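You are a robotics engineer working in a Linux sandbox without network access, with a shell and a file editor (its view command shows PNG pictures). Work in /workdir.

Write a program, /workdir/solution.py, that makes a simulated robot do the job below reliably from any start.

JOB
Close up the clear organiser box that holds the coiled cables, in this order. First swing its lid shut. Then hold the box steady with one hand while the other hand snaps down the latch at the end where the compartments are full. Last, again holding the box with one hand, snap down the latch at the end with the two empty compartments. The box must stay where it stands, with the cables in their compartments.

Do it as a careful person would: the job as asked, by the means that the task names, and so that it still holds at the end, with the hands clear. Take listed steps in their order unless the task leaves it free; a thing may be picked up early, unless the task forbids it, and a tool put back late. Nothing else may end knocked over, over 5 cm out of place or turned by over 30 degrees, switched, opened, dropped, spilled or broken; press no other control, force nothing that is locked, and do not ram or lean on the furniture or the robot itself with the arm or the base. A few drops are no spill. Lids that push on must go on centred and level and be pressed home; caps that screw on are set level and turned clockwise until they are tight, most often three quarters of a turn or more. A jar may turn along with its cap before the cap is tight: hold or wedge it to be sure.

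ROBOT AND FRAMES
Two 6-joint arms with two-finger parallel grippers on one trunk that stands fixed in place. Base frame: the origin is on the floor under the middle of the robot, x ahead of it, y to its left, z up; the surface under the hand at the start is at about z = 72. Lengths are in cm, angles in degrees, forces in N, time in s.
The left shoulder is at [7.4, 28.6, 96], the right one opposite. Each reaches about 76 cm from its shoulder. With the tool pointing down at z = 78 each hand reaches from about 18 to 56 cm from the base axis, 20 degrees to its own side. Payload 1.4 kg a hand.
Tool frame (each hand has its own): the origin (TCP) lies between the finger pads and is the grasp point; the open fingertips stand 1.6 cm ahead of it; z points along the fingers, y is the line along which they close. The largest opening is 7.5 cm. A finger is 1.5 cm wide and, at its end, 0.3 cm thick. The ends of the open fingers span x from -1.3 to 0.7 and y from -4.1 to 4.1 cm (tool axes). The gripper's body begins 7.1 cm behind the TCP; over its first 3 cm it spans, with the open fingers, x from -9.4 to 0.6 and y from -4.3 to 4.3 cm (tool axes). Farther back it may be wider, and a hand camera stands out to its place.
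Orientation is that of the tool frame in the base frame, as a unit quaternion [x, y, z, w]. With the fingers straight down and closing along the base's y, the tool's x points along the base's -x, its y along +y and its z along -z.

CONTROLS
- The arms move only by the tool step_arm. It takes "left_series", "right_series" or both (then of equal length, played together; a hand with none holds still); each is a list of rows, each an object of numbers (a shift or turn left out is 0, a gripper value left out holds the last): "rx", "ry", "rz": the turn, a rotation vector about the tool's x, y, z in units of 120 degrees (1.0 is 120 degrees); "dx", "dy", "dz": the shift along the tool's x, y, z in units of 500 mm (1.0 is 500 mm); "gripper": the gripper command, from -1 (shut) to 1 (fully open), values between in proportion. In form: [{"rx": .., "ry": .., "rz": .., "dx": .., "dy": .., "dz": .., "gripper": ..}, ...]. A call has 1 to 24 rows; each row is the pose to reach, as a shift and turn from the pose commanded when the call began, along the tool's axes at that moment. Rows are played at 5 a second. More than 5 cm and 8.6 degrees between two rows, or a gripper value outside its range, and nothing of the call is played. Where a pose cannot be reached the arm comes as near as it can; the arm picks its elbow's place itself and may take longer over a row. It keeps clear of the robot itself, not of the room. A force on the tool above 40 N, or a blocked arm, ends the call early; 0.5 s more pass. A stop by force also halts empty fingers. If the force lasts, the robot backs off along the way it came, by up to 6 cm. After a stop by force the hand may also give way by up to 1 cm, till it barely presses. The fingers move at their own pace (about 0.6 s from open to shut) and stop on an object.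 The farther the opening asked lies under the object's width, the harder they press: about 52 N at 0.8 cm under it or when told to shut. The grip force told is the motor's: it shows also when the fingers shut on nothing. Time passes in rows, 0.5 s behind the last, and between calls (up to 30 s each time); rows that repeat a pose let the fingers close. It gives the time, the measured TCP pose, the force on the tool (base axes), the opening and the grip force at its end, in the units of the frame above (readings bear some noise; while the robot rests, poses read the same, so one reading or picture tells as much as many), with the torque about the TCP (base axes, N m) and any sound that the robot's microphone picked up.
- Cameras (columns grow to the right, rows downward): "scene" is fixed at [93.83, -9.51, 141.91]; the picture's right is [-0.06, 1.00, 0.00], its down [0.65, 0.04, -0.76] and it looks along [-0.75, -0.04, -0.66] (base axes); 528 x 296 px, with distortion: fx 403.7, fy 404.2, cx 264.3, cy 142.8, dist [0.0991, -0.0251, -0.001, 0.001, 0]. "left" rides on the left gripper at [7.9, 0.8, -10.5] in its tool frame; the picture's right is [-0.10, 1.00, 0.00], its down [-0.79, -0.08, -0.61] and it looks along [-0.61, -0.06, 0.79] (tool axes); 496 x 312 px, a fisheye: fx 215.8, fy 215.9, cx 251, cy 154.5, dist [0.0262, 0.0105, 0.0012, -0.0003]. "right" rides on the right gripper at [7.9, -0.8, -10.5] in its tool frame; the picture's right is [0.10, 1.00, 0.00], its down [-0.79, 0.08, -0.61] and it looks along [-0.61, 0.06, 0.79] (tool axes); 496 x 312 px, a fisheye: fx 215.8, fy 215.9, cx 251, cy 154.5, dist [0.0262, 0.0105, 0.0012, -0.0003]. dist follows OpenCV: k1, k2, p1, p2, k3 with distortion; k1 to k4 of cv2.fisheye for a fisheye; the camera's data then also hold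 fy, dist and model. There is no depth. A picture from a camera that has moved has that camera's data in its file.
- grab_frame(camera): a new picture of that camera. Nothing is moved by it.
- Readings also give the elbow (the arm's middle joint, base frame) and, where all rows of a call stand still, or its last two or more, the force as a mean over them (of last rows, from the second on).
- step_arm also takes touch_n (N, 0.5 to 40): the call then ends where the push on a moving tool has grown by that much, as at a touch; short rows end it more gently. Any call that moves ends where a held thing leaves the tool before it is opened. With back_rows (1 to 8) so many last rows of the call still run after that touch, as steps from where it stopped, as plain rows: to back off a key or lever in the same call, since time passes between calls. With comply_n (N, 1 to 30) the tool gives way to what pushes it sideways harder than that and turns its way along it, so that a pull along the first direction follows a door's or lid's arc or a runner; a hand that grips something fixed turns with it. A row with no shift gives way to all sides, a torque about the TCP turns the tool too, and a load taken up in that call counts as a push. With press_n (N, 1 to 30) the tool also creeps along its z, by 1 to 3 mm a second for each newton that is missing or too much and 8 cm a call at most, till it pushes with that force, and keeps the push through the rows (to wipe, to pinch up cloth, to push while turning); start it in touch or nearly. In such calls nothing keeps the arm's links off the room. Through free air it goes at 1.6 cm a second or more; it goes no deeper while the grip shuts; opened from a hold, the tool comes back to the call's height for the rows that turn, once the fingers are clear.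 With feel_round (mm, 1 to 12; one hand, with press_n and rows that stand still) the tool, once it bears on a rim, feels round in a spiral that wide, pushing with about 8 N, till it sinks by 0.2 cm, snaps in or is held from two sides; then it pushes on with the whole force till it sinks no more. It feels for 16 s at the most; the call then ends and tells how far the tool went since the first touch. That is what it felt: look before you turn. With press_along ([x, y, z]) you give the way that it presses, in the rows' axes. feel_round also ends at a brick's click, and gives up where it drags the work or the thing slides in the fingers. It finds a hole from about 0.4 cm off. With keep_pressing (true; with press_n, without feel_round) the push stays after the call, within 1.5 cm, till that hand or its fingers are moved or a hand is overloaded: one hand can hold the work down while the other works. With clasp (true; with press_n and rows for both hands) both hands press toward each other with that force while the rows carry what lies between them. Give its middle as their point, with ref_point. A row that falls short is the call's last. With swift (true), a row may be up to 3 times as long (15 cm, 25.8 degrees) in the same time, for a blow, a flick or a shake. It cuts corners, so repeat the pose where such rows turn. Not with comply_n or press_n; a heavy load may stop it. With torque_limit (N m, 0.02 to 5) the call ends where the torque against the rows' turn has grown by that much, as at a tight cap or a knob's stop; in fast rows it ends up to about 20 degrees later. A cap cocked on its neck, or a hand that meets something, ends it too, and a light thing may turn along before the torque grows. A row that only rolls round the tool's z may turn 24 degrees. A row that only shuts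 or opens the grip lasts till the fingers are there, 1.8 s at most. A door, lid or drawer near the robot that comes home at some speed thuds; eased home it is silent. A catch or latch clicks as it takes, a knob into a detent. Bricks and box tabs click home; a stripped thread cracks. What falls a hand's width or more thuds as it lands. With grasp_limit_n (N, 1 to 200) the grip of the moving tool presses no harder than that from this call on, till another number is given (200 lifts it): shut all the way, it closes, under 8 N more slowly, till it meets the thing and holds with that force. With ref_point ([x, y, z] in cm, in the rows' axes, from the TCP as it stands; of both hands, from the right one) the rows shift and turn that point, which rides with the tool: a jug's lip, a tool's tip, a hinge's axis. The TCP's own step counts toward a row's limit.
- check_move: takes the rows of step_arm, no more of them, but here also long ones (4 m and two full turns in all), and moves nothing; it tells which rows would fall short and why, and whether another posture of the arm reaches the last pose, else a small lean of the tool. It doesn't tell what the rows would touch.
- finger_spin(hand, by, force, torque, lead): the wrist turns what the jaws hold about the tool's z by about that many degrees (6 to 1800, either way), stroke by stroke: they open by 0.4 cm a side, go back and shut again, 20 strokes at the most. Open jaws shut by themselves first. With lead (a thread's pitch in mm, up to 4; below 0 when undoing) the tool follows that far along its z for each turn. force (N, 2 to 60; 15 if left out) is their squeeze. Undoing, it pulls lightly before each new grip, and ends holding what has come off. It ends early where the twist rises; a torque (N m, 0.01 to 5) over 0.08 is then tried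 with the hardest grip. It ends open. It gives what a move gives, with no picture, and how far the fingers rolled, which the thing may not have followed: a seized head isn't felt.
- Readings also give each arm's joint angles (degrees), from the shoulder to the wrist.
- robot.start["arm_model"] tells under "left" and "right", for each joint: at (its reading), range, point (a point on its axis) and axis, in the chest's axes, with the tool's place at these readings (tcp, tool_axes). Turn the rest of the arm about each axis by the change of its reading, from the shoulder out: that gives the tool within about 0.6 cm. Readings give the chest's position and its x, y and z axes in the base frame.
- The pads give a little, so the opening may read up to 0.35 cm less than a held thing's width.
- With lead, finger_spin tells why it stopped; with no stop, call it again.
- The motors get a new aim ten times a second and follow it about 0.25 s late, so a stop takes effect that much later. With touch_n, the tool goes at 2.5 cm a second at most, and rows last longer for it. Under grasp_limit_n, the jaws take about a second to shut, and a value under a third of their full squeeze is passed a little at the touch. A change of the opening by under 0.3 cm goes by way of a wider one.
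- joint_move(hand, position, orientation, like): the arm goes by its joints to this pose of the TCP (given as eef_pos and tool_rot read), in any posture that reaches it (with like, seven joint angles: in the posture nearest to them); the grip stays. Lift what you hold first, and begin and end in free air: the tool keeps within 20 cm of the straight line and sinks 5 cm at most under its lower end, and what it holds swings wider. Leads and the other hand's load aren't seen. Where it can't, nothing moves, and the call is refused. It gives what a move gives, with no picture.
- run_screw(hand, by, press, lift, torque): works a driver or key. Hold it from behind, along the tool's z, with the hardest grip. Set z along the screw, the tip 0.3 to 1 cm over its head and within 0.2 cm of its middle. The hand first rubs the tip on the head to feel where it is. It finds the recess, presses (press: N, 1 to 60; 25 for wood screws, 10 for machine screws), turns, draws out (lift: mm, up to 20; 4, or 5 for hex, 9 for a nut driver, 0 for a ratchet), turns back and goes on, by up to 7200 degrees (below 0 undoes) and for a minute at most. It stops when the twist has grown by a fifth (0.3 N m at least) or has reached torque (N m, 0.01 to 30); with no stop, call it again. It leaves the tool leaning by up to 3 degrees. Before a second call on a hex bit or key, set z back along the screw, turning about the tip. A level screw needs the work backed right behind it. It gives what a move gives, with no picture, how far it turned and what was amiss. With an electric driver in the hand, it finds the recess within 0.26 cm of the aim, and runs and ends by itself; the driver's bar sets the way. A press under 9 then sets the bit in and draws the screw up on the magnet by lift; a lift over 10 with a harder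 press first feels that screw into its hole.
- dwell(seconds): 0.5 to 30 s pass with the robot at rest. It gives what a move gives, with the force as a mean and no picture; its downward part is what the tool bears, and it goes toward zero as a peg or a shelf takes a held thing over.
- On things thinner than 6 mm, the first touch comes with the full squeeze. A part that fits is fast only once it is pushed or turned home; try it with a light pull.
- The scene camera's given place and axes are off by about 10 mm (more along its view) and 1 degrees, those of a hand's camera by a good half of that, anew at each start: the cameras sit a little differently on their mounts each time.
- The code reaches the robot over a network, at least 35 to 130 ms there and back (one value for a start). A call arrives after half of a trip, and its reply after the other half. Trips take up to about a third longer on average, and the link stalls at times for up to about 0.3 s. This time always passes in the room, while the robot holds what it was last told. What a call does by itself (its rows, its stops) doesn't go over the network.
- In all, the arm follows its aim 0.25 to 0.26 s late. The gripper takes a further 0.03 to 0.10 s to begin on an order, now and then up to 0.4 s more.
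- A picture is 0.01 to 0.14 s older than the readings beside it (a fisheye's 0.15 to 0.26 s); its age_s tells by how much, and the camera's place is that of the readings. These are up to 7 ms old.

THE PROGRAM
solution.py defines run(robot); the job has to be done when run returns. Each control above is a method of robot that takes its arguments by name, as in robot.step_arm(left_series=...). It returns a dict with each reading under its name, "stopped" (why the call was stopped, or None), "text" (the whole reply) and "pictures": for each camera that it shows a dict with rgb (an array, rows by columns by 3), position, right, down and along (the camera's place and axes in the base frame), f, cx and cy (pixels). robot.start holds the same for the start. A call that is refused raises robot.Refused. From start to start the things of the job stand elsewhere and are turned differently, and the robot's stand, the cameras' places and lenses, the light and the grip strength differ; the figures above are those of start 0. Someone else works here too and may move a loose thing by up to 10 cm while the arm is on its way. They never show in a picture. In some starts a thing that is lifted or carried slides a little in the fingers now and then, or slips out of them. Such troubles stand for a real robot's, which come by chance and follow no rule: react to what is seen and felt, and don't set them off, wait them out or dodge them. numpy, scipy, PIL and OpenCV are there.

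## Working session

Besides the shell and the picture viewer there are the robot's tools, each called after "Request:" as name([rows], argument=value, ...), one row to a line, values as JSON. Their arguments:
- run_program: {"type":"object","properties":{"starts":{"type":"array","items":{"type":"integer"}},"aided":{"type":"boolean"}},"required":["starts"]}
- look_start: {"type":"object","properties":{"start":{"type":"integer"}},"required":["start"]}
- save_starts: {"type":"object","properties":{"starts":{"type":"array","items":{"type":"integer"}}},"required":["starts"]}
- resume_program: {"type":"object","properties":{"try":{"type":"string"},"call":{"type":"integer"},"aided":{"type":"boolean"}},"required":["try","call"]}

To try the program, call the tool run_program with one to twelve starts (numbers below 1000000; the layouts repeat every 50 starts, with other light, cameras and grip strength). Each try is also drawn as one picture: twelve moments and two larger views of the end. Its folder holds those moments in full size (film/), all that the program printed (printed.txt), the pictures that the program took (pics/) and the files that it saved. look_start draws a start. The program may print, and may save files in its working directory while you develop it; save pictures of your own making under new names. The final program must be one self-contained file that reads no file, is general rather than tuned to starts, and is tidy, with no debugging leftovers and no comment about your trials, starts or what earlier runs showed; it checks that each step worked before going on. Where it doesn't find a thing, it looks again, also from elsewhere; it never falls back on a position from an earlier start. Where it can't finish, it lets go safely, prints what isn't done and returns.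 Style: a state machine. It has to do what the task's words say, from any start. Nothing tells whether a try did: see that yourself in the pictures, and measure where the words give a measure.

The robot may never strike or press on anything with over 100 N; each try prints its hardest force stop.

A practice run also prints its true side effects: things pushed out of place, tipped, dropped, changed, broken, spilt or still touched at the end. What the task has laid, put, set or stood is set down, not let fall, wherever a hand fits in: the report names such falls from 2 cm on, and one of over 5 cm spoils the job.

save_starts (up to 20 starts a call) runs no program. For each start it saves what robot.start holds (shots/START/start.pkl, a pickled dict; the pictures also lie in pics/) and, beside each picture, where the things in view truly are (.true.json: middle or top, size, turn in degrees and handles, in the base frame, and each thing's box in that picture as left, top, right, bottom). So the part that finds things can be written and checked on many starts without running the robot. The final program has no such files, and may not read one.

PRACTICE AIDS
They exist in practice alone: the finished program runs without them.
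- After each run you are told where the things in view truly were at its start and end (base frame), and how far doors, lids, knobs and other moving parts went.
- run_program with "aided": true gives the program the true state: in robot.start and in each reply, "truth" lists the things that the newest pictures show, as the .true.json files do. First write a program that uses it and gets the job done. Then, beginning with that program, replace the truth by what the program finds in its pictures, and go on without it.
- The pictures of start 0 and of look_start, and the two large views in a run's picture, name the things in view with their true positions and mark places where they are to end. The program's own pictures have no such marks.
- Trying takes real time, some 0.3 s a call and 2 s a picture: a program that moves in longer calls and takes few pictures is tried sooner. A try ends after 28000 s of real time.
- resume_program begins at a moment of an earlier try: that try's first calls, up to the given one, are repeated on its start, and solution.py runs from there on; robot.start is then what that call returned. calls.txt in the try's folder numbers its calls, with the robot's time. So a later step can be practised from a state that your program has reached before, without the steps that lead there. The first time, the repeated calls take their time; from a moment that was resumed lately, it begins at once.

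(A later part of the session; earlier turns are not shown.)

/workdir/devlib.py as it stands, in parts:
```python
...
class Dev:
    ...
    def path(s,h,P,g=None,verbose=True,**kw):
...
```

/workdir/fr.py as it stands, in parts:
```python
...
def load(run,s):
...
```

Request:
run_program(starts=[40,41,42,43,44,45,46,47,48,49])

```text
start 40: the program ran to its end; ended at 205 s after 137 calls; force stops 0; side effects: none; picture: runs/045_start40/film.png
truly, at the start (base frame, cm): organiser box lid middle [54.6, -8.9, 81.3], turned to 86.3 degrees (shut 0.0, open 200.0); clear organiser box middle [47.8, -7.2, 73.3], turned -105.0 degrees; coiled ivory cable small plug middle [42.3, -6.8, 73.4], turned 165.0 degrees; front left coiled white cable wide plug middle [45.2, 0.6, 73.4], turned 16.0 degrees; coiled ivory cable wide plug middle [46.5, -7.4, 73.4], turned -171.0 degrees; coiled ivory cable middle [44.9, -6.2, 72.7]; front left coiled white cable middle [46.8, -0.2, 72.7]; front left coiled white cable small plug middle [48.9, 1.4, 73.3], turned 13.0 degrees; back middle coiled white cable wide plug middle [49.7, -8.0, 73.3], turned 25.0 degrees; back left coiled white cable small plug middle [51.5, 0.3, 73.6], turned 116.0 degrees; back middle coiled white cable middle [51.3, -8.3, 72.8]; back middle coiled white cable small plug middle [52.7, -6.4, 73.9], turned 27.0 degrees; back left coiled white cable wide plug middle [52.3, -3.0, 73.4], turned 112.0 degrees; back left coiled white cable middle [53.0, -1.3, 72.7]; right bench drawer middle [24.5, -24.2, 59.3], slid to 0.0 (shut 0.0, open 36.0)
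truly, at the end (base frame, cm): organiser box lid middle [48.1, -7.1, 75.3], turned to -0.0 degrees (shut 0.0, open 200.0); clear organiser box middle [47.9, -7.0, 73.3], turned -105.0 degrees; left organiser box latch middle [43.2, 0.1, 74.4], turned to 0.0 degrees (shut 0.0, open 110.0); right organiser box latch middle [40.3, -10.7, 74.4], turned to 0.0 degrees (shut 0.0, open 110.0); red cable middle [62.0, -44.5, 72.2]; red cable small plug middle [67.7, -46.3, 72.7], turned 160.0 degrees; right white pillow middle [15.8, -73.2, 79.4]; coiled ivory cable small plug middle [42.4, -6.6, 73.4], turned 164.0 degrees; coiled ivory cable wide plug middle [46.5, -7.3, 73.4], turned -171.0 degrees; back middle coiled white cable wide plug middle [49.8, -7.9, 73.3], turned 26.0 degrees; coiled ivory cable middle [45.0, -6.1, 72.7]; loose white cable small plug middle [65.4, -59.4, 72.4], turned 152.0 degrees; back middle coiled white cable middle [51.3, -8.3, 72.7]
truly, parts that move: organiser box lid turns from 0 (shut) to 200 (open) degrees: 86.3 at the start, -0 to 86.3 on the way, -0 at the end; right bench drawer slides from 0 (shut) to 360 (open) mm: 0 at the start, 0 to 0 on the way, 0 at the end; right organiser box latch turns from 0 (shut) to 110 (open) degrees: 88 at the start, -0 to 88 on the way, 0 at the end; left bench drawer slides from 0 (shut) to 360 (open) mm: 0 at the start, 0 to 0 on the way, 0 at the end; left organiser box latch turns from 0 (shut) to 110 (open) degrees: 88 at the start, -0 to 88 on the way, 0 at the end
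The box is closed up.

start 41: the program ran to its end; ended at 209 s after 135 calls; force stops 0; side effects: none; picture: runs/045_start41/film.png
truly, at the start (base frame, cm): organiser box lid middle [60.5, -3.0, 81.3], turned to 86.4 degrees (shut 0.0, open 200.0); clear organiser box middle [53.7, -1.2, 73.3], turned -105.0 degrees; coiled ivory cable small plug middle [48.3, -0.7, 73.5], turned 162.0 degrees; coiled ivory cable middle [50.7, -0.3, 72.7]; coiled ivory cable wide plug middle [52.3, -1.1, 73.3], turned -166.0 degrees; front left coiled white cable wide plug middle [51.2, 6.5, 73.4], turned 18.0 degrees; back middle coiled white cable wide plug middle [55.5, -2.2, 73.4], turned 28.0 degrees; front left coiled white cable middle [52.7, 5.8, 72.7]; front left coiled white cable small plug middle [54.5, 7.4, 73.4], turned 19.0 degrees; back middle coiled white cable middle [57.1, -2.4, 72.8]; back middle coiled white cable small plug middle [58.5, -0.5, 73.8], turned 28.0 degrees; right bench drawer middle [28.0, -20.7, 59.3], slid to 0.0 (shut 0.0, open 36.0); back left coiled white cable small plug middle [57.4, 6.4, 73.5], turned 111.0 degrees; back left coiled white cable wide plug middle [58.4, 2.8, 73.9], turned 112.0 degrees
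truly, at the end (base frame, cm): organiser box lid middle [54.0, -1.4, 75.3], turned to -0.0 degrees (shut 0.0, open 200.0); clear organiser box middle [53.8, -1.3, 73.3], turned -105.0 degrees; right organiser box latch middle [46.1, -5.1, 74.4], turned to 0.0 degrees (shut 0.0, open 110.0); right white pillow middle [19.4, -69.7, 79.4]; red cable middle [65.5, -40.9, 72.2]; red cable small plug middle [71.2, -42.7, 72.7], turned 160.0 degrees
truly, parts that move: organiser box lid turns from 0 (shut) to 200 (open) degrees: 86.4 at the start, -0 to 86.4 on the way, -0 at the end; right bench drawer slides from 0 (shut) to 360 (open) mm: 0 at the start, 0 to 0 on the way, 0 at the end; left organiser box latch turns from 0 (shut) to 110 (open) degrees: 88 at the start, 0 to 88 on the way, 0 at the end; right organiser box latch turns from 0 (shut) to 110 (open) degrees: 88 at the start, -0 to 88 on the way, 0 at the end; left bench drawer slides from 0 (shut) to 360 (open) mm: 0 at the start, 0 to 0 on the way, 0 at the end
The box is closed up.

start 42: the program ran to its end; ended at 236 s after 149 calls; force stops 0; side effects: none; picture: runs/045_start42/film.png
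truly, at the start (base frame, cm): organiser box lid middle [52.6, -10.9, 81.3], turned to 86.5 degrees (shut 0.0, open 200.0); clear organiser box middle [45.9, -9.1, 73.3], turned -105.0 degrees; coiled ivory cable small plug middle [40.4, -8.6, 73.4], turned 162.0 degrees; front left coiled white cable wide plug middle [43.3, -1.3, 73.4], turned 15.0 degrees; coiled ivory cable wide plug middle [44.5, -9.1, 73.4], turned -170.0 degrees; coiled ivory cable middle [42.9, -8.1, 72.7]; front left coiled white cable middle [44.9, -2.1, 72.7]; front left coiled white cable small plug middle [46.6, -0.4, 73.4], turned 20.0 degrees; back middle coiled white cable wide plug middle [47.7, -10.0, 73.3], turned 26.0 degrees; back middle coiled white cable middle [49.3, -10.3, 72.8]; back left coiled white cable small plug middle [49.6, -1.5, 73.4], turned 111.0 degrees; back middle coiled white cable small plug middle [50.6, -8.3, 73.8], turned 30.0 degrees; back left coiled white cable wide plug middle [50.5, -5.0, 73.9], turned 111.0 degrees; back left coiled white cable middle [51.0, -3.3, 72.7]; right bench drawer middle [24.5, -24.2, 59.3], slid to 0.0 (shut 0.0, open 36.0)
truly, at the end (base frame, cm): organiser box lid middle [46.2, -9.1, 75.3], turned to -0.0 degrees (shut 0.0, open 200.0); clear organiser box middle [46.0, -9.1, 73.3], turned -105.0 degrees; left organiser box latch middle [41.2, -2.0, 74.4], turned to 0.0 degrees (shut 0.0, open 110.0); right organiser box latch middle [38.3, -12.8, 74.4], turned to 0.0 degrees (shut 0.0, open 110.0); red cable middle [62.0, -44.5, 72.2]; coiled ivory cable small plug middle [40.5, -8.6, 73.4], turned 161.0 degrees; coiled ivory cable wide plug middle [44.6, -9.1, 73.4], turned -170.0 degrees; back middle coiled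 white cable wide plug middle [47.8, -10.1, 73.4], turned 29.0 degrees; red cable small plug middle [67.7, -46.3, 72.7], turned 160.0 degrees; back middle coiled white cable middle [49.3, -10.2, 72.7]; coiled ivory cable middle [43.0, -8.1, 72.7]; right white pillow middle [15.8, -73.2, 79.4]; back middle coiled white cable small plug middle [50.9, -8.4, 73.5], turned 25.0 degrees; loose white cable small plug middle [65.4, -59.4, 72.4], turned 152.0 degrees
truly, parts that move: organiser box lid turns from 0 (shut) to 200 (open) degrees: 86.5 at the start, -0 to 86.7 on the way, -0 at the end; right bench drawer slides from 0 (shut) to 360 (open) mm: 0 at the start, 0 to 0 on the way, 0 at the end; left organiser box latch turns from 0 (shut) to 110 (open) degrees: 88 at the start, -0 to 88 on the way, 0 at the end; right organiser box latch turns from 0 (shut) to 110 (open) degrees: 88 at the start, -0 to 88 on the way, 0 at the end
The box is closed up.

start 43: the program ran to its end; ended at 217 s after 141 calls; force stops 0; side effects: none; picture: runs/045_start43/film.png
truly, at the start (base frame, cm): organiser box lid middle [59.3, 2.1, 81.3], turned to 86.3 degrees (shut 0.0, open 200.0); clear organiser box middle [52.5, 3.9, 73.3], turned -105.0 degrees; coiled ivory cable small plug middle [47.0, 4.4, 73.4], turned 163.0 degrees; front left coiled white cable wide plug middle [49.9, 11.7, 73.4], turned 16.0 degrees; front left coiled white cable middle [51.5, 10.9, 72.7]; coiled ivory cable middle [49.6, 4.9, 72.7]; front left coiled white cable small plug middle [53.3, 12.6, 73.4], turned 20.0 degrees; coiled ivory cable wide plug middle [51.2, 3.9, 73.5], turned -171.0 degrees; back left coiled white cable small plug middle [56.5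, 12.3, 73.4], turned 90.0 degrees; back middle coiled white cable wide plug middle [54.3, 2.9, 73.3], turned 28.0 degrees; back left coiled white cable wide plug middle [57.0, 8.0, 73.9], turned 110.0 degrees; back left coiled white cable middle [57.6, 9.7, 72.7]; back middle coiled white cable small plug middle [57.3, 4.7, 73.7], turned 27.0 degrees; back middle coiled white cable middle [55.9, 2.8, 72.8]; right bench drawer middle [24.5, -24.2, 59.3], slid to 0.0 (shut 0.0, open 36.0)
truly, at the end (base frame, cm): organiser box lid middle [52.8, 3.8, 75.3], turned to -0.0 degrees (shut 0.0, open 200.0); clear organiser box middle [52.6, 3.9, 73.3], turned -105.0 degrees; right organiser box latch middle [45.0, 0.1, 74.4], turned to 0.0 degrees (shut 0.0, open 110.0); red cable middle [62.0, -44.5, 72.2]; front left coiled white cable wide plug middle [50.0, 11.6, 73.4], turned 18.0 degrees; front left coiled white cable small plug middle [53.4, 12.5, 73.4], turned 18.0 degrees; front left coiled white cable middle [51.6, 10.9, 72.7]; back left coiled white cable small plug middle [56.6, 12.3, 73.4], turned 90.0 degrees; right white pillow middle [15.8, -73.2, 79.4]; loose white cable middle [70.5, -51.7, 73.0]
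truly, parts that move: organiser box lid turns from 0 (shut) to 200 (open) degrees: 86.3 at the start, -0 to 86.3 on the way, -0 at the end; right bench drawer slides from 0 (shut) to 360 (open) mm: 0 at the start, 0 to 0 on the way, 0 at the end; left bench drawer slides from 0 (shut) to 360 (open) mm: 0 at the start, 0 to 0 on the way, 0 at the end; left organiser box latch turns from 0 (shut) to 110 (open) degrees: 88 at the start, -0 to 88 on the way, 0 at the end; right organiser box latch turns from 0 (shut) to 110 (open) degrees: 88 at the start, -0 to 88 on the way, 0 at the end
The box is closed up.

start 44: the program ran to its end; ended at 202 s after 130 calls; force stops 0; side effects: none; picture: runs/045_start44/film.png
truly, at the start (base frame, cm): organiser box lid middle [66.8, -3.8, 81.3], turned to 86.3 degrees (shut 0.0, open 200.0); clear organiser box middle [60.0, -2.0, 73.3], turned -105.0 degrees; coiled ivory cable small plug middle [54.6, -1.5, 73.5], turned 160.0 degrees; front left coiled white cable wide plug middle [57.4, 5.7, 73.4], turned 16.0 degrees; coiled ivory cable middle [57.0, -1.1, 72.7]; coiled ivory cable wide plug middle [58.6, -1.9, 73.3], turned -166.0 degrees
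truly, at the end (base frame, cm): organiser box lid middle [60.7, -2.5, 75.3], turned to -0.0 degrees (shut 0.0, open 200.0); clear organiser box middle [60.5, -2.4, 73.3], turned -105.0 degrees; right white pillow middle [22.9, -73.2, 79.4]; red cable middle [69.0, -44.5, 72.2]
truly, parts that move: organiser box lid turns from 0 (shut) to 200 (open) degrees: 86.3 at the start, -0 to 86.3 on the way, -0 at the end; right bench drawer slides from 0 (shut) to 360 (open) mm: 0 at the start, 0 to 0 on the way, 0 at the end; left bench drawer slides from 0 (shut) to 360 (open) mm: 0 at the start, 0 to 0 on the way, 0 at the end; right organiser box latch turns from 0 (shut) to 110 (open) degrees: 88 at the start, -0 to 88 on the way, 0 at the end; left organiser box latch turns from 0 (shut) to 110 (open) degrees: 88 at the start, -0 to 88 on the way, 0 at the end
The box is closed up.

start 45: the program ran to its end; ended at 207 s after 136 calls; force stops 0; side effects: none; picture: runs/045_start45/film.png
truly, at the start (base frame, cm): organiser box lid middle [57.3, 4.1, 81.3], turned to 86.3 degrees (shut 0.0, open 200.0); clear organiser box middle [50.5, 5.9, 73.3], turned -105.0 degrees; coiled ivory cable small plug middle [45.1, 6.4, 73.5], turned 161.0 degrees; front left coiled white cable wide plug middle [47.9, 13.6, 73.4], turned 16.0 degrees; coiled ivory cable middle [47.6, 6.8, 72.7]; front left coiled white cable middle [49.5, 12.9, 72.7]; coiled ivory cable wide plug middle [49.1, 5.9, 73.3], turned -167.0 degrees; front left coiled white cable small plug middle [51.3, 14.6, 73.4], turned 20.0 degrees; back middle coiled white cable wide plug middle [52.4, 5.0, 73.3], turned 28.0 degrees; back left coiled white cable small plug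 middle [54.6, 14.3, 73.3], turned 90.0 degrees; back left coiled white cable wide plug middle [55.0, 9.9, 73.9], turned 109.0 degrees; back middle coiled white cable middle [53.9, 4.8, 72.8]; back left coiled white cable middle [55.7, 11.7, 72.7]; back middle coiled white cable small plug middle [55.6, 6.5, 73.5], turned 21.0 degrees
truly, at the end (base frame, cm): organiser box lid middle [50.8, 5.8, 75.3], turned to -0.0 degrees (shut 0.0, open 200.0); clear organiser box middle [50.7, 5.8, 73.3], turned -105.0 degrees; left organiser box latch middle [45.9, 12.9, 74.4], turned to 0.0 degrees (shut 0.0, open 110.0); right organiser box latch middle [43.0, 2.0, 74.4], turned to 0.0 degrees (shut 0.0, open 110.0); red cable middle [62.0, -44.5, 72.2]; front left coiled white cable wide plug middle [48.1, 13.5, 73.4], turned 20.0 degrees; front left coiled white cable small plug middle [51.5, 14.4, 73.4], turned 17.0 degrees; front left coiled white cable middle [49.6, 12.9, 72.7]; back left coiled white cable small plug middle [54.7, 14.2, 73.4], turned 90.0 degrees; red cable small plug middle [67.7, -46.3, 72.7], turned 160.0 degrees; coiled ivory cable small plug middle [45.2, 6.3, 73.5], turned 161.0 degrees; right white pillow middle [15.8, -73.2, 79.4]; back left coiled white cable middle [55.7, 11.6, 72.7]; back left coiled white cable wide plug middle [55.2, 9.9, 73.7], turned 110.0 degrees; coiled ivory cable middle [47.7, 6.8, 72.7]; coiled ivory cable wide plug middle [49.2, 5.9, 73.3], turned -166.0 degrees
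truly, parts that move: organiser box lid turns from 0 (shut) to 200 (open) degrees: 86.3 at the start, -0 to 86.3 on the way, -0 at the end; right bench drawer slides from 0 (shut) to 360 (open) mm: 0 at the start, 0 to 0 on the way, 0 at the end; left bench drawer slides from 0 (shut) to 360 (open) mm: 0 at the start, 0 to 0 on the way, 0 at the end; left organiser box latch turns from 0 (shut) to 110 (open) degrees: 88 at the start, 0 to 88 on the way, 0 at the end; right organiser box latch turns from 0 (shut) to 110 (open) degrees: 88 at the start, 0 to 88 on the way, 0 at the end
The box is closed up.

start 46: the program ran to its end; ended at 250 s after 160 calls; force stops 0; side effects: none; picture: runs/045_start46/film.png
truly, at the start (base frame, cm): organiser box lid middle [44.8, -18.8, 81.3], turned to 86.4 degrees (shut 0.0, open 200.0); clear organiser box middle [38.0, -16.9, 73.3], turned -105.0 degrees; coiled ivory cable small plug middle [32.6, -16.4, 73.5], turned 161.0 degrees; coiled ivory cable wide plug middle [36.6, -16.9, 73.3], turned -166.0 degrees; coiled ivory cable middle [35.0, -16.0, 72.7]; back middle coiled white cable wide plug middle [39.8, -17.9, 73.3], turned 26.0 degrees; back middle coiled white cable middle [41.4, -18.1, 72.7]; back middle coiled white cable small plug middle [42.8, -16.2, 73.5], turned 29.0 degrees; back left coiled white cable wide plug middle [42.7, -12.9, 74.2], turned 112.0 degrees; front left coiled white cable wide plug middle [35.5, -9.0, 73.4], turned 16.0 degrees; front left coiled white cable middle [37.0, -10.0, 72.7]; front left coiled white cable small plug middle [38.8, -8.3, 73.5], turned 20.0 degrees; back left coiled white cable small plug middle [41.7, -9.4, 73.4], turned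 114.0 degrees; back left coiled white cable middle [43.2, -11.1, 72.7]; right bench drawer middle [20.9, -27.8, 59.3], slid to 0.0 (shut 0.0, open 36.0)
truly, at the end (base frame, cm): organiser box lid middle [38.5, -17.3, 75.3], turned to -0.0 degrees (shut 0.0, open 200.0); clear organiser box middle [38.3, -17.2, 73.3], turned -105.0 degrees; left organiser box latch middle [33.5, -10.2, 74.4], turned to 0.0 degrees (shut 0.0, open 110.0); right organiser box latch middle [30.7, -21.1, 74.4], turned to 0.0 degrees (shut 0.0, open 110.0); back middle coiled white cable wide plug middle [40.2, -18.2, 73.4], turned 28.0 degrees; coiled ivory cable wide plug middle [36.9, -17.1, 73.3], turned -166.0 degrees; coiled ivory cable small plug middle [32.9, -16.8, 73.5], turned 162.0 degrees; back middle coiled white cable middle [41.7, -18.3, 72.7]; coiled ivory cable middle [35.3, -16.2, 72.7]; back middle coiled white cable small plug middle [43.3, -16.6, 73.3], turned 21.0 degrees; red cable middle [58.4, -48.0, 72.2]; back left coiled white cable wide plug middle [43.1, -13.2, 73.8], turned 114.0 degrees; back left coiled white cable middle [43.4, -11.4, 72.7]; front left coiled white cable wide plug middle [35.8, -9.5, 73.4], turned 21.0 degrees; front left coiled white cable middle [37.3, -10.2, 72.7]; back left coiled white cable small plug middle [41.9, -9.7, 73.4], turned 114.0 degrees
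truly, parts that move: organiser box lid turns from 0 (shut) to 200 (open) degrees: 86.4 at the start, -0 to 86.8 on the way, -0 at the end; right bench drawer slides from 0 (shut) to 360 (open) mm: 0 at the start, 0 to 0 on the way, 0 at the end; right organiser box latch turns from 0 (shut) to 110 (open) degrees: 88 at the start, -0 to 88 on the way, 0 at the end; left organiser box latch turns from 0 (shut) to 110 (open) degrees: 88 at the start, -0 to 88 on the way, 0 at the end
Setback: the left arm fell short of a pose
The box is closed up.

start 47: the program ran to its end; ended at 208 s after 130 calls; force stops 0; side effects: none; picture: runs/045_start47/film.png
truly, at the start (base frame, cm): organiser box lid middle [52.8, -10.8, 81.3], turned to 86.2 degrees (shut 0.0, open 200.0); clear organiser box middle [46.0, -9.0, 73.3], turned -105.0 degrees; coiled ivory cable small plug middle [40.6, -8.4, 73.5], turned 161.0 degrees; front left coiled white cable wide plug middle [43.4, -1.1, 73.4], turned 16.0 degrees; coiled ivory cable wide plug middle [44.6, -8.7, 73.4], turned -164.0 degrees; coiled ivory cable middle [43.0, -8.0, 72.7]; front left coiled white cable middle [45.0, -2.0, 72.7]; front left coiled white cable small plug middle [46.8, -0.3, 73.4], turned 19.0 degrees; back middle coiled white cable wide plug middle [47.8, -9.7, 73.5], turned 24.0 degrees; back left coiled white cable small plug middle [49.7, -1.4, 73.8], turned 112.0 degrees; back middle coiled white cable middle [49.4, -10.1, 72.7]; back middle coiled white cable small plug middle [50.7, -8.1, 73.9], turned 30.0 degrees; back left coiled white cable wide plug middle [50.7, -4.9, 73.4], turned 114.0 degrees; back left coiled white cable middle [51.2, -3.1, 72.7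]
truly, at the end (base frame, cm): organiser box lid middle [46.3, -9.0, 75.3], turned to -0.0 degrees (shut 0.0, open 200.0); clear organiser box middle [46.2, -8.9, 73.3], turned -106.0 degrees; left organiser box latch middle [41.5, -1.8, 74.4], turned to 0.0 degrees (shut 0.0, open 110.0); right organiser box latch middle [38.5, -12.6, 74.4], turned to 0.0 degrees (shut 0.0, open 110.0); red cable middle [58.4, -48.0, 72.2]; red cable small plug middle [64.1, -49.8, 72.7], turned 160.0 degrees; coiled ivory cable small plug middle [40.7, -8.3, 73.5], turned 160.0 degrees; back middle coiled white cable wide plug middle [48.0, -9.7, 73.3], turned 24.0 degrees; coiled ivory cable wide plug middle [44.7, -8.6, 73.4], turned -164.0 degrees; back middle coiled white cable middle [49.5, -10.1, 72.7]; coiled ivory cable middle [43.2, -8.0, 72.7]; loose white cable middle [66.9, -55.3, 73.0]; loose white cable small plug middle [61.9, -63.0, 72.4], turned 152.0 degrees; back middle coiled white cable small plug middle [50.9, -8.2, 73.7], turned 29.0 degrees; right lamp switch middle [75.4, -50.5, 81.9], turned to 7.0 degrees (shut -7.0, open 7.0)
truly, parts that move: organiser box lid turns from 0 (shut) to 200 (open) degrees: 86.2 at the start, -0 to 86.2 on the way, -0 at the end; right bench drawer slides from 0 (shut) to 360 (open) mm: 0 at the start, 0 to 0 on the way, 0 at the end; right organiser box latch turns from 0 (shut) to 110 (open) degrees: 88 at the start, 0 to 88 on the way, 0 at the end; left bench drawer slides from 0 (shut) to 360 (open) mm: 0 at the start, 0 to 0 on the way, 0 at the end; right lamp switch turns from -7 (shut) to 7 (open) degrees: 7 at the start, 7 to 7 on the way, 7 at the end; left organiser box latch turns from 0 (shut) to 110 (open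) degrees: 88 at the start, -0 to 88 on the way, 0 at the end
The box is closed up.

start 48: the program ran to its end; ended at 209 s after 129 calls; force stops 0; side effects: none; picture: runs/045_start48/film.png
truly, at the start (base frame, cm): organiser box lid middle [56.7, -6.8, 81.3], turned to 86.3 degrees (shut 0.0, open 200.0); clear organiser box middle [50.0, -5.0, 73.3], turned -105.0 degrees; coiled ivory cable small plug middle [44.5, -4.4, 73.7], turned 160.0 degrees; front left coiled white cable wide plug middle [47.4, 2.7, 73.4], turned 16.0 degrees; front left coiled white cable middle [49.0, 2.0, 72.7]; coiled ivory cable middle [47.0, -4.0, 72.7]; coiled ivory cable wide plug middle [48.6, -4.8, 73.3], turned -166.0 degrees; front left coiled white cable small plug middle [50.9, 3.6, 73.4], turned 14.0 degrees; back middle coiled white cable wide plug middle [51.8, -5.8, 73.3], turned 24.0 degrees; back left coiled white cable small plug middle [53.6, 2.5, 73.7], turned 115.0 degrees; back middle coiled white cable middle [53.3, -6.1, 72.7]; back left coiled white cable wide plug middle [54.6, -0.9, 73.5], turned 115.0 degrees; back middle coiled white cable small plug middle [54.7, -4.2, 73.6], turned 30.0 degrees; back left coiled white cable middle [55.2, 0.9, 72.7]; right bench drawer middle [28.0, -20.7, 59.3], slid to 0.0 (shut 0.0, open 36.0)
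truly, at the end (base frame, cm): organiser box lid middle [50.2, -5.1, 75.3], turned to -0.0 degrees (shut 0.0, open 200.0); clear organiser box middle [50.0, -5.1, 73.3], turned -105.0 degrees; right organiser box latch middle [42.4, -8.8, 74.4], turned to 0.0 degrees (shut 0.0, open 110.0); right white pillow middle [19.4, -69.7, 79.4]; red cable middle [65.5, -40.9, 72.2]; red cable small plug middle [71.2, -42.7, 72.7], turned 160.0 degrees; coiled ivory cable small plug middle [44.6, -4.5, 73.5], turned 161.0 degrees
truly, parts that move: organiser box lid turns from 0 (shut) to 200 (open) degrees: 86.3 at the start, -0 to 86.3 on the way, -0 at the end; right bench drawer slides from 0 (shut) to 360 (open) mm: 0 at the start, 0 to 0 on the way, 0 at the end; right organiser box latch turns from 0 (shut) to 110 (open) degrees: 88 at the start, -0 to 88 on the way, 0 at the end; left organiser box latch turns from 0 (shut) to 110 (open) degrees: 88 at the start, -0 to 88 on the way, 0 at the end
The box is closed up.

start 49: the program ran to its end; ended at 215 s after 137 calls; force stops 0; side effects: none; picture: runs/045_start49/film.png
truly, at the start (base frame, cm): organiser box lid middle [55.6, 7.5, 81.3], turned to 81.6 degrees (shut 0.0, open 200.0); clear organiser box middle [49.3, 8.8, 73.3], turned -102.0 degrees; front left coiled white cable wide plug middle [46.1, 13.9, 74.4], turned 83.0 degrees; coiled ivory cable small plug middle [43.7, 8.9, 73.5], turned 168.0 degrees; coiled ivory cable wide plug middle [48.0, 11.6, 74.4], turned -96.0 degrees; coiled ivory cable middle [46.3, 9.5, 72.7]; front left coiled white cable middle [47.9, 16.0, 72.7]; front left coiled white cable small plug middle [50.3, 17.2, 73.3], turned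 1.0 degrees; back left coiled white cable small plug middle [52.9, 17.6, 73.8], turned 87.0 degrees; back middle coiled white cable wide plug middle [51.2, 8.3, 73.3], turned 26.0 degrees; back left coiled white cable wide plug middle [53.7, 13.2, 73.4], turned 117.0 degrees; back middle coiled white cable middle [52.7, 8.1, 72.7]; back left coiled white cable middle [54.2, 15.0, 72.7]; back middle coiled white cable small plug middle [55.2, 9.4, 73.4], turned -3.0 degrees; right bench drawer middle [24.5, -24.2, 59.3], slid to 0.0 (shut 0.0, open 36.0)
truly, at the end (base frame, cm): organiser box lid middle [49.7, 8.6, 75.3], turned to -0.0 degrees (shut 0.0, open 200.0); clear organiser box middle [49.5, 8.7, 73.3], turned -102.0 degrees; right organiser box latch middle [42.1, 4.5, 74.4], turned to 0.0 degrees (shut 0.0, open 110.0); front left coiled white cable small plug middle [50.5, 17.0, 73.3], turned 2.0 degrees; front left coiled white cable wide plug middle [46.4, 13.8, 74.2], turned 83.0 degrees; front left coiled white cable middle [48.0, 15.8, 72.7]; red cable middle [62.0, -44.5, 72.2]; back left coiled white cable small plug middle [53.0, 17.4, 73.5], turned 85.0 degrees; coiled ivory cable wide plug middle [48.2, 11.4, 74.3], turned -95.0 degrees; back left coiled white cable middle [54.3, 14.8, 72.7]; coiled ivory cable small plug middle [43.9, 8.6, 73.4], turned 169.0 degrees; back left coiled white cable wide plug middle [53.9, 13.1, 73.4], turned 119.0 degrees; coiled ivory cable middle [46.5, 9.3, 72.7]; red cable small plug middle [67.7, -46.3, 72.7], turned 160.0 degrees; right white pillow middle [15.8, -73.2, 79.4]; back middle coiled white cable wide plug middle [51.4, 8.1, 73.4], turned 27.0 degrees
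truly, parts that move: organiser box lid turns from 0 (shut) to 200 (open) degrees: 81.6 at the start, -0 to 81.6 on the way, -0 at the end; right bench drawer slides from 0 (shut) to 360 (open) mm: 0 at the start, 0 to 0 on the way, 0 at the end; left bench drawer slides from 0 (shut) to 360 (open) mm: 0 at the start, 0 to 0 on the way, 0 at the end; left organiser box latch turns from 0 (shut) to 110 (open) degrees: 88 at the start, 0 to 88 on the way, 0 at the end; right organiser box latch turns from 0 (shut) to 110 (open) degrees: 88 at the start, -0 to 88 on the way, 0 at the end
The box is closed up.
```

View /workdir/runs/045_start46/film.png

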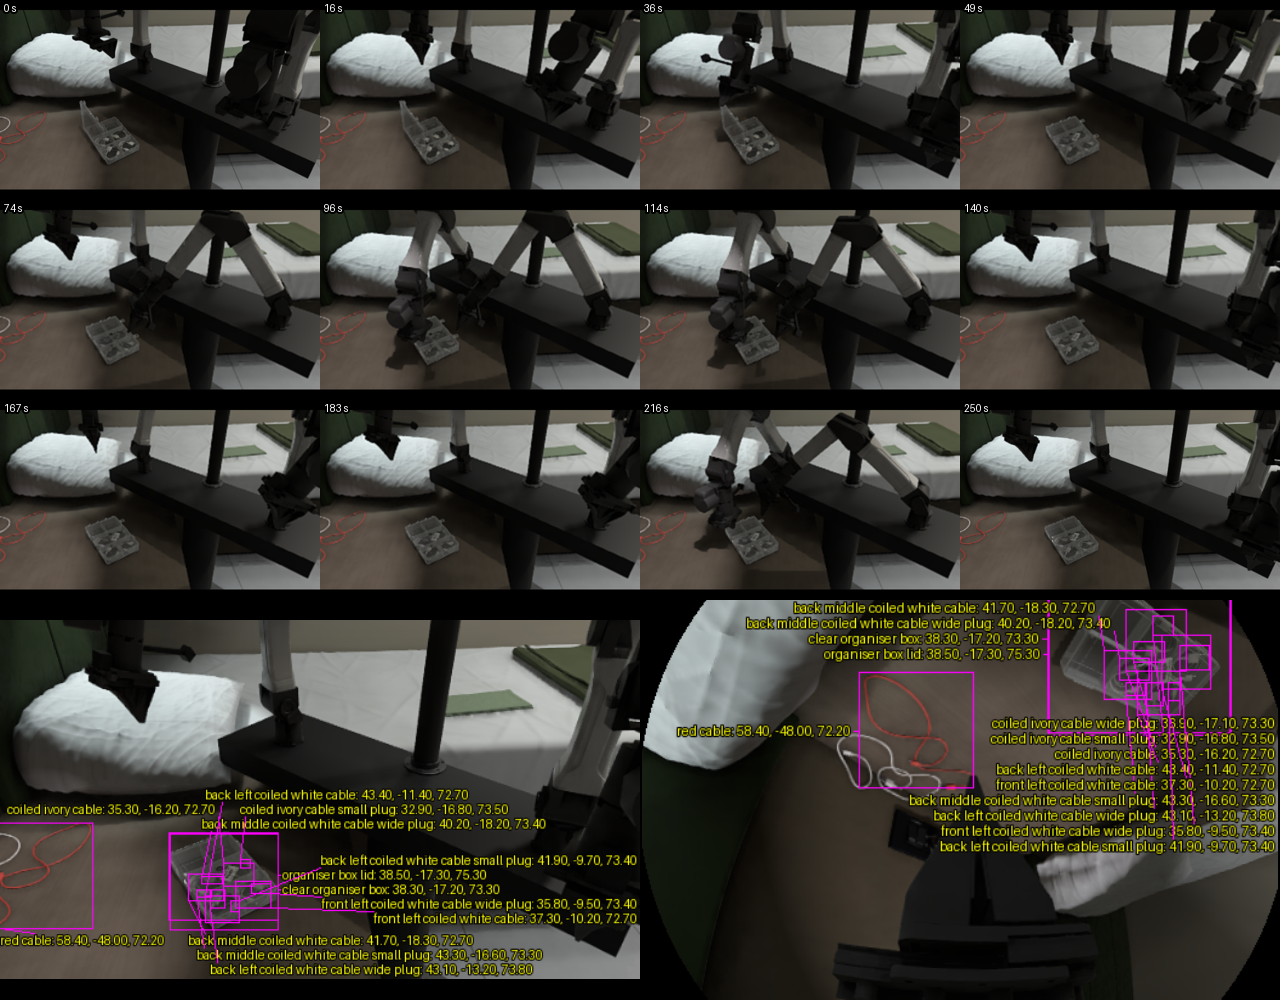

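```bash
cd /workdir && ls runs/045_start46 runs/045_start46/film && cat runs/045_start46/printed.txt && cut -c1-220 runs/045_start46/calls.txt | head -170
```

```text
runs/045_start46:
calls.txt
film
film.png
pics
printed.txt
solution.py

runs/045_start46/film:
00_0s.png
01_16s.png
02_36s.png
03_49s.png
04_74s.png
05_96s.png
06_114s.png
07_140s.png
08_167s.png
09_183s.png
10_216s.png
11_250s.png
Setback: the left arm fell short of a pose
The box is closed up.
1 2.0 s step_arm
2 3.0 s dwell
3 3.1 s grab_frame
4 4.1 s joint_move
5 5.2 s dwell
6 5.3 s grab_frame
7 7.9 s step_arm
8 9.9 s step_arm
9 10.9 s dwell
10 11.0 s grab_frame
11 11.9 s joint_move
12 13.0 s dwell
13 13.0 s grab_frame
14 15.7 s step_arm
15 16.4 s joint_move
16 17.2 s joint_move
17 18.3 s dwell
18 18.3 s grab_frame
19 19.4 s dwell
20 19.5 s grab_frame
21 19.6 s grab_frame
22 28.4 s joint_move
23 29.6 s joint_move
24 30.6 s dwell
25 30.7 s grab_frame
26 36.3 s step_arm
27 38.1 s step_arm
28 40.1 s step_arm
29 43.0 s step_arm
30 44.0 s step_arm
31 45.6 s step_arm
32 47.0 s joint_move
33 48.0 s joint_move
34 49.1 s joint_move
35 50.2 s dwell
36 50.2 s grab_frame
37 51.3 s dwell
38 51.4 s grab_frame
39 51.5 s grab_frame
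40 65.8 s joint_move
41 67.3 s joint_move
42 68.6 s dwell
43 68.6 s grab_frame
44 74.0 s step_arm
45 74.9 s step_arm
46 75.9 s step_arm
47 76.9 s step_arm
48 77.8 s step_arm
49 78.8 s step_arm
50 79.8 s step_arm
51 80.8 s step_arm
52 81.7 s step_arm
53 83.1 s step_arm
54 84.2 s dwell
55 84.2 s grab_frame
56 87.6 s step_arm
57 88.9 s joint_move
58 89.9 s dwell
59 90.0 s grab_frame
60 95.8 s step_arm
61 97.0 s step_arm
62 97.9 s step_arm
63 98.9 s step_arm
64 100.3 s step_arm
65 102.4 s step_arm
66 103.4 s step_arm
67 104.4 s step_arm
68 105.4 s step_arm
69 106.4 s step_arm
70 107.3 s step_arm
71 108.3 s step_arm
72 109.3 s step_arm
73 110.2 s step_arm
74 111.8 s step_arm
75 112.8 s step_arm
76 114.1 s step_arm
77 115.7 s step_arm
78 117.0 s joint_move
79 117.9 s step_arm
80 119.3 s step_arm
81 121.1 s joint_move
82 123.6 s joint_move
83 125.0 s joint_move
84 126.0 s dwell
85 126.1 s grab_frame
86 130.9 s joint_move
87 139.7 s joint_move
88 141.5 s joint_move
89 142.5 s dwell
90 142.6 s grab_frame
91 148.6 s step_arm
92 149.6 s step_arm
93 150.6 s step_arm
94 151.6 s step_arm
95 152.5 s step_arm
96 153.5 s step_arm
97 154.5 s step_arm
98 155.5 s step_arm
99 156.4 s step_arm
100 157.4 s step_arm
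101 158.2 s step_arm
102 159.2 s step_arm
103 160.5 s step_arm
104 162.4 s joint_move
105 163.5 s joint_move
106 164.6 s joint_move
107 165.6 s dwell
108 165.7 s grab_frame
109 166.7 s dwell
110 166.8 s grab_frame
111 166.9 s grab_frame
112 182.5 s joint_move
113 184.3 s joint_move
114 185.3 s dwell
115 185.4 s grab_frame
116 191.5 s step_arm
117 192.5 s step_arm
118 193.5 s step_arm
119 194.5 s step_arm
120 195.4 s step_arm
121 196.4 s step_arm
122 197.4 s step_arm
123 198.4 s step_arm
124 199.3 s step_arm
125 200.7 s step_arm
126 201.7 s step_arm
127 202.7 s step_arm
128 203.7 s dwell
129 203.8 s grab_frame
130 207.6 s step_arm
131 208.6 s step_arm
132 209.7 s joint_move
133 210.7 s dwell
134 210.8 s grab_frame
135 216.2 s step_arm
136 217.2 s step_arm
137 218.4 s step_arm
138 219.8 s step_arm
139 221.9 s step_arm
140 222.9 s step_arm
141 223.9 s step_arm
142 224.9 s step_arm
143 225.8 s step_arm
144 226.8 s step_arm
145 227.8 s step_arm
146 228.8 s step_arm
147 229.7 s step_arm
148 231.3 s step_arm
149 232.3 s step_arm
150 233.5 s step_arm
151 235.0 s step_arm
152 236.2 s joint_move
153 237.1 s step_arm
154 238.5 s step_arm
155 240.4 s joint_move
156 242.8 s joint_move
157 244.0 s joint_move
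158 245.1 s dwell
159 245.1 s grab_frame
160 249.9 s joint_move
```

```bash
cd /workdir && cat > sheet45.py <<'EOF'
import sys, glob, json, os
import numpy as np
from PIL import Image, ImageDraw
BOX = {40:(47.8,-7.2),41:(53.7,-1.2),42:(45.9,-9.1),43:(52.5,3.9),44:(60,-2),45:(50.5,5.9),46:(38,-16.9),47:(46,-9),48:(50,-5),49:(49.3,8.8)}
def row(n):
    d=f'runs/045_start{n}'
    js=sorted(glob.glob(d+'/pics/*scene*.json'))
    js=[j for j in js if 'true' not in j]
    c=json.load(open(js[0]))
    P=np.array([*BOX[n],75.0])-np.array(c['position'])
    x,y,z=[P@np.array(c[k]) for k in('right','down','along')]
    fs=sorted(glob.glob(d+'/film/*.png'))
    out=[]
    for f in fs:
        im=Image.open(f).convert('RGB'); s=im.width/528
        u=(c['cx']+c['f']*x/z)*s; v=(c['cy']+c['f']*y/z)*s
        r=70*s
        cr=im.crop((int(u-r),int(v-r*1.2),int(u+r),int(v+r*.8))).resize((250,250),Image.LANCZOS)
        a=np.asarray(cr).astype(float)/255
        cr=Image.fromarray((np.clip(a/np.percentile(a,99),0,1)**.7*255).astype('uint8'))
        ImageDraw.Draw(cr).text((3,3),f'{n} '+os.path.basename(f)[3:-4],fill=(255,255,0))
        out.append(cr)
    return out
ns=[int(a) for a in sys.argv[2:]]
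S=Image.new('RGB',(250*8,250*len(ns)))
for i,n in enumerate(ns):
    for j,im in enumerate(row(n)[3:11] ):
        S.paste(im,(250*j,250*i))
S.save(sys.argv[1])
EOF
python -c "
from PIL import Image
print(Image.open('runs/045_start40/film/00_0s.png').size)"; ls runs/045_start40/pics | head; python sheet45.py sheet45a.png 40 41 42 43 44 && python sheet45.py sheet45b.png 45 46 47 48 49; md5sum runs/045_start4*/solution.py | cut -c1-32 | sort | uniq -c
```

```text
(640, 400)
000_left.json
000_left.png
000_right.json
000_right.png
000_scene.json
000_scene.png
003_left.json
003_left.png
007_left.json
007_left.png
     10 a9dd6e5f19ec223c47114cdde0c829fe
```

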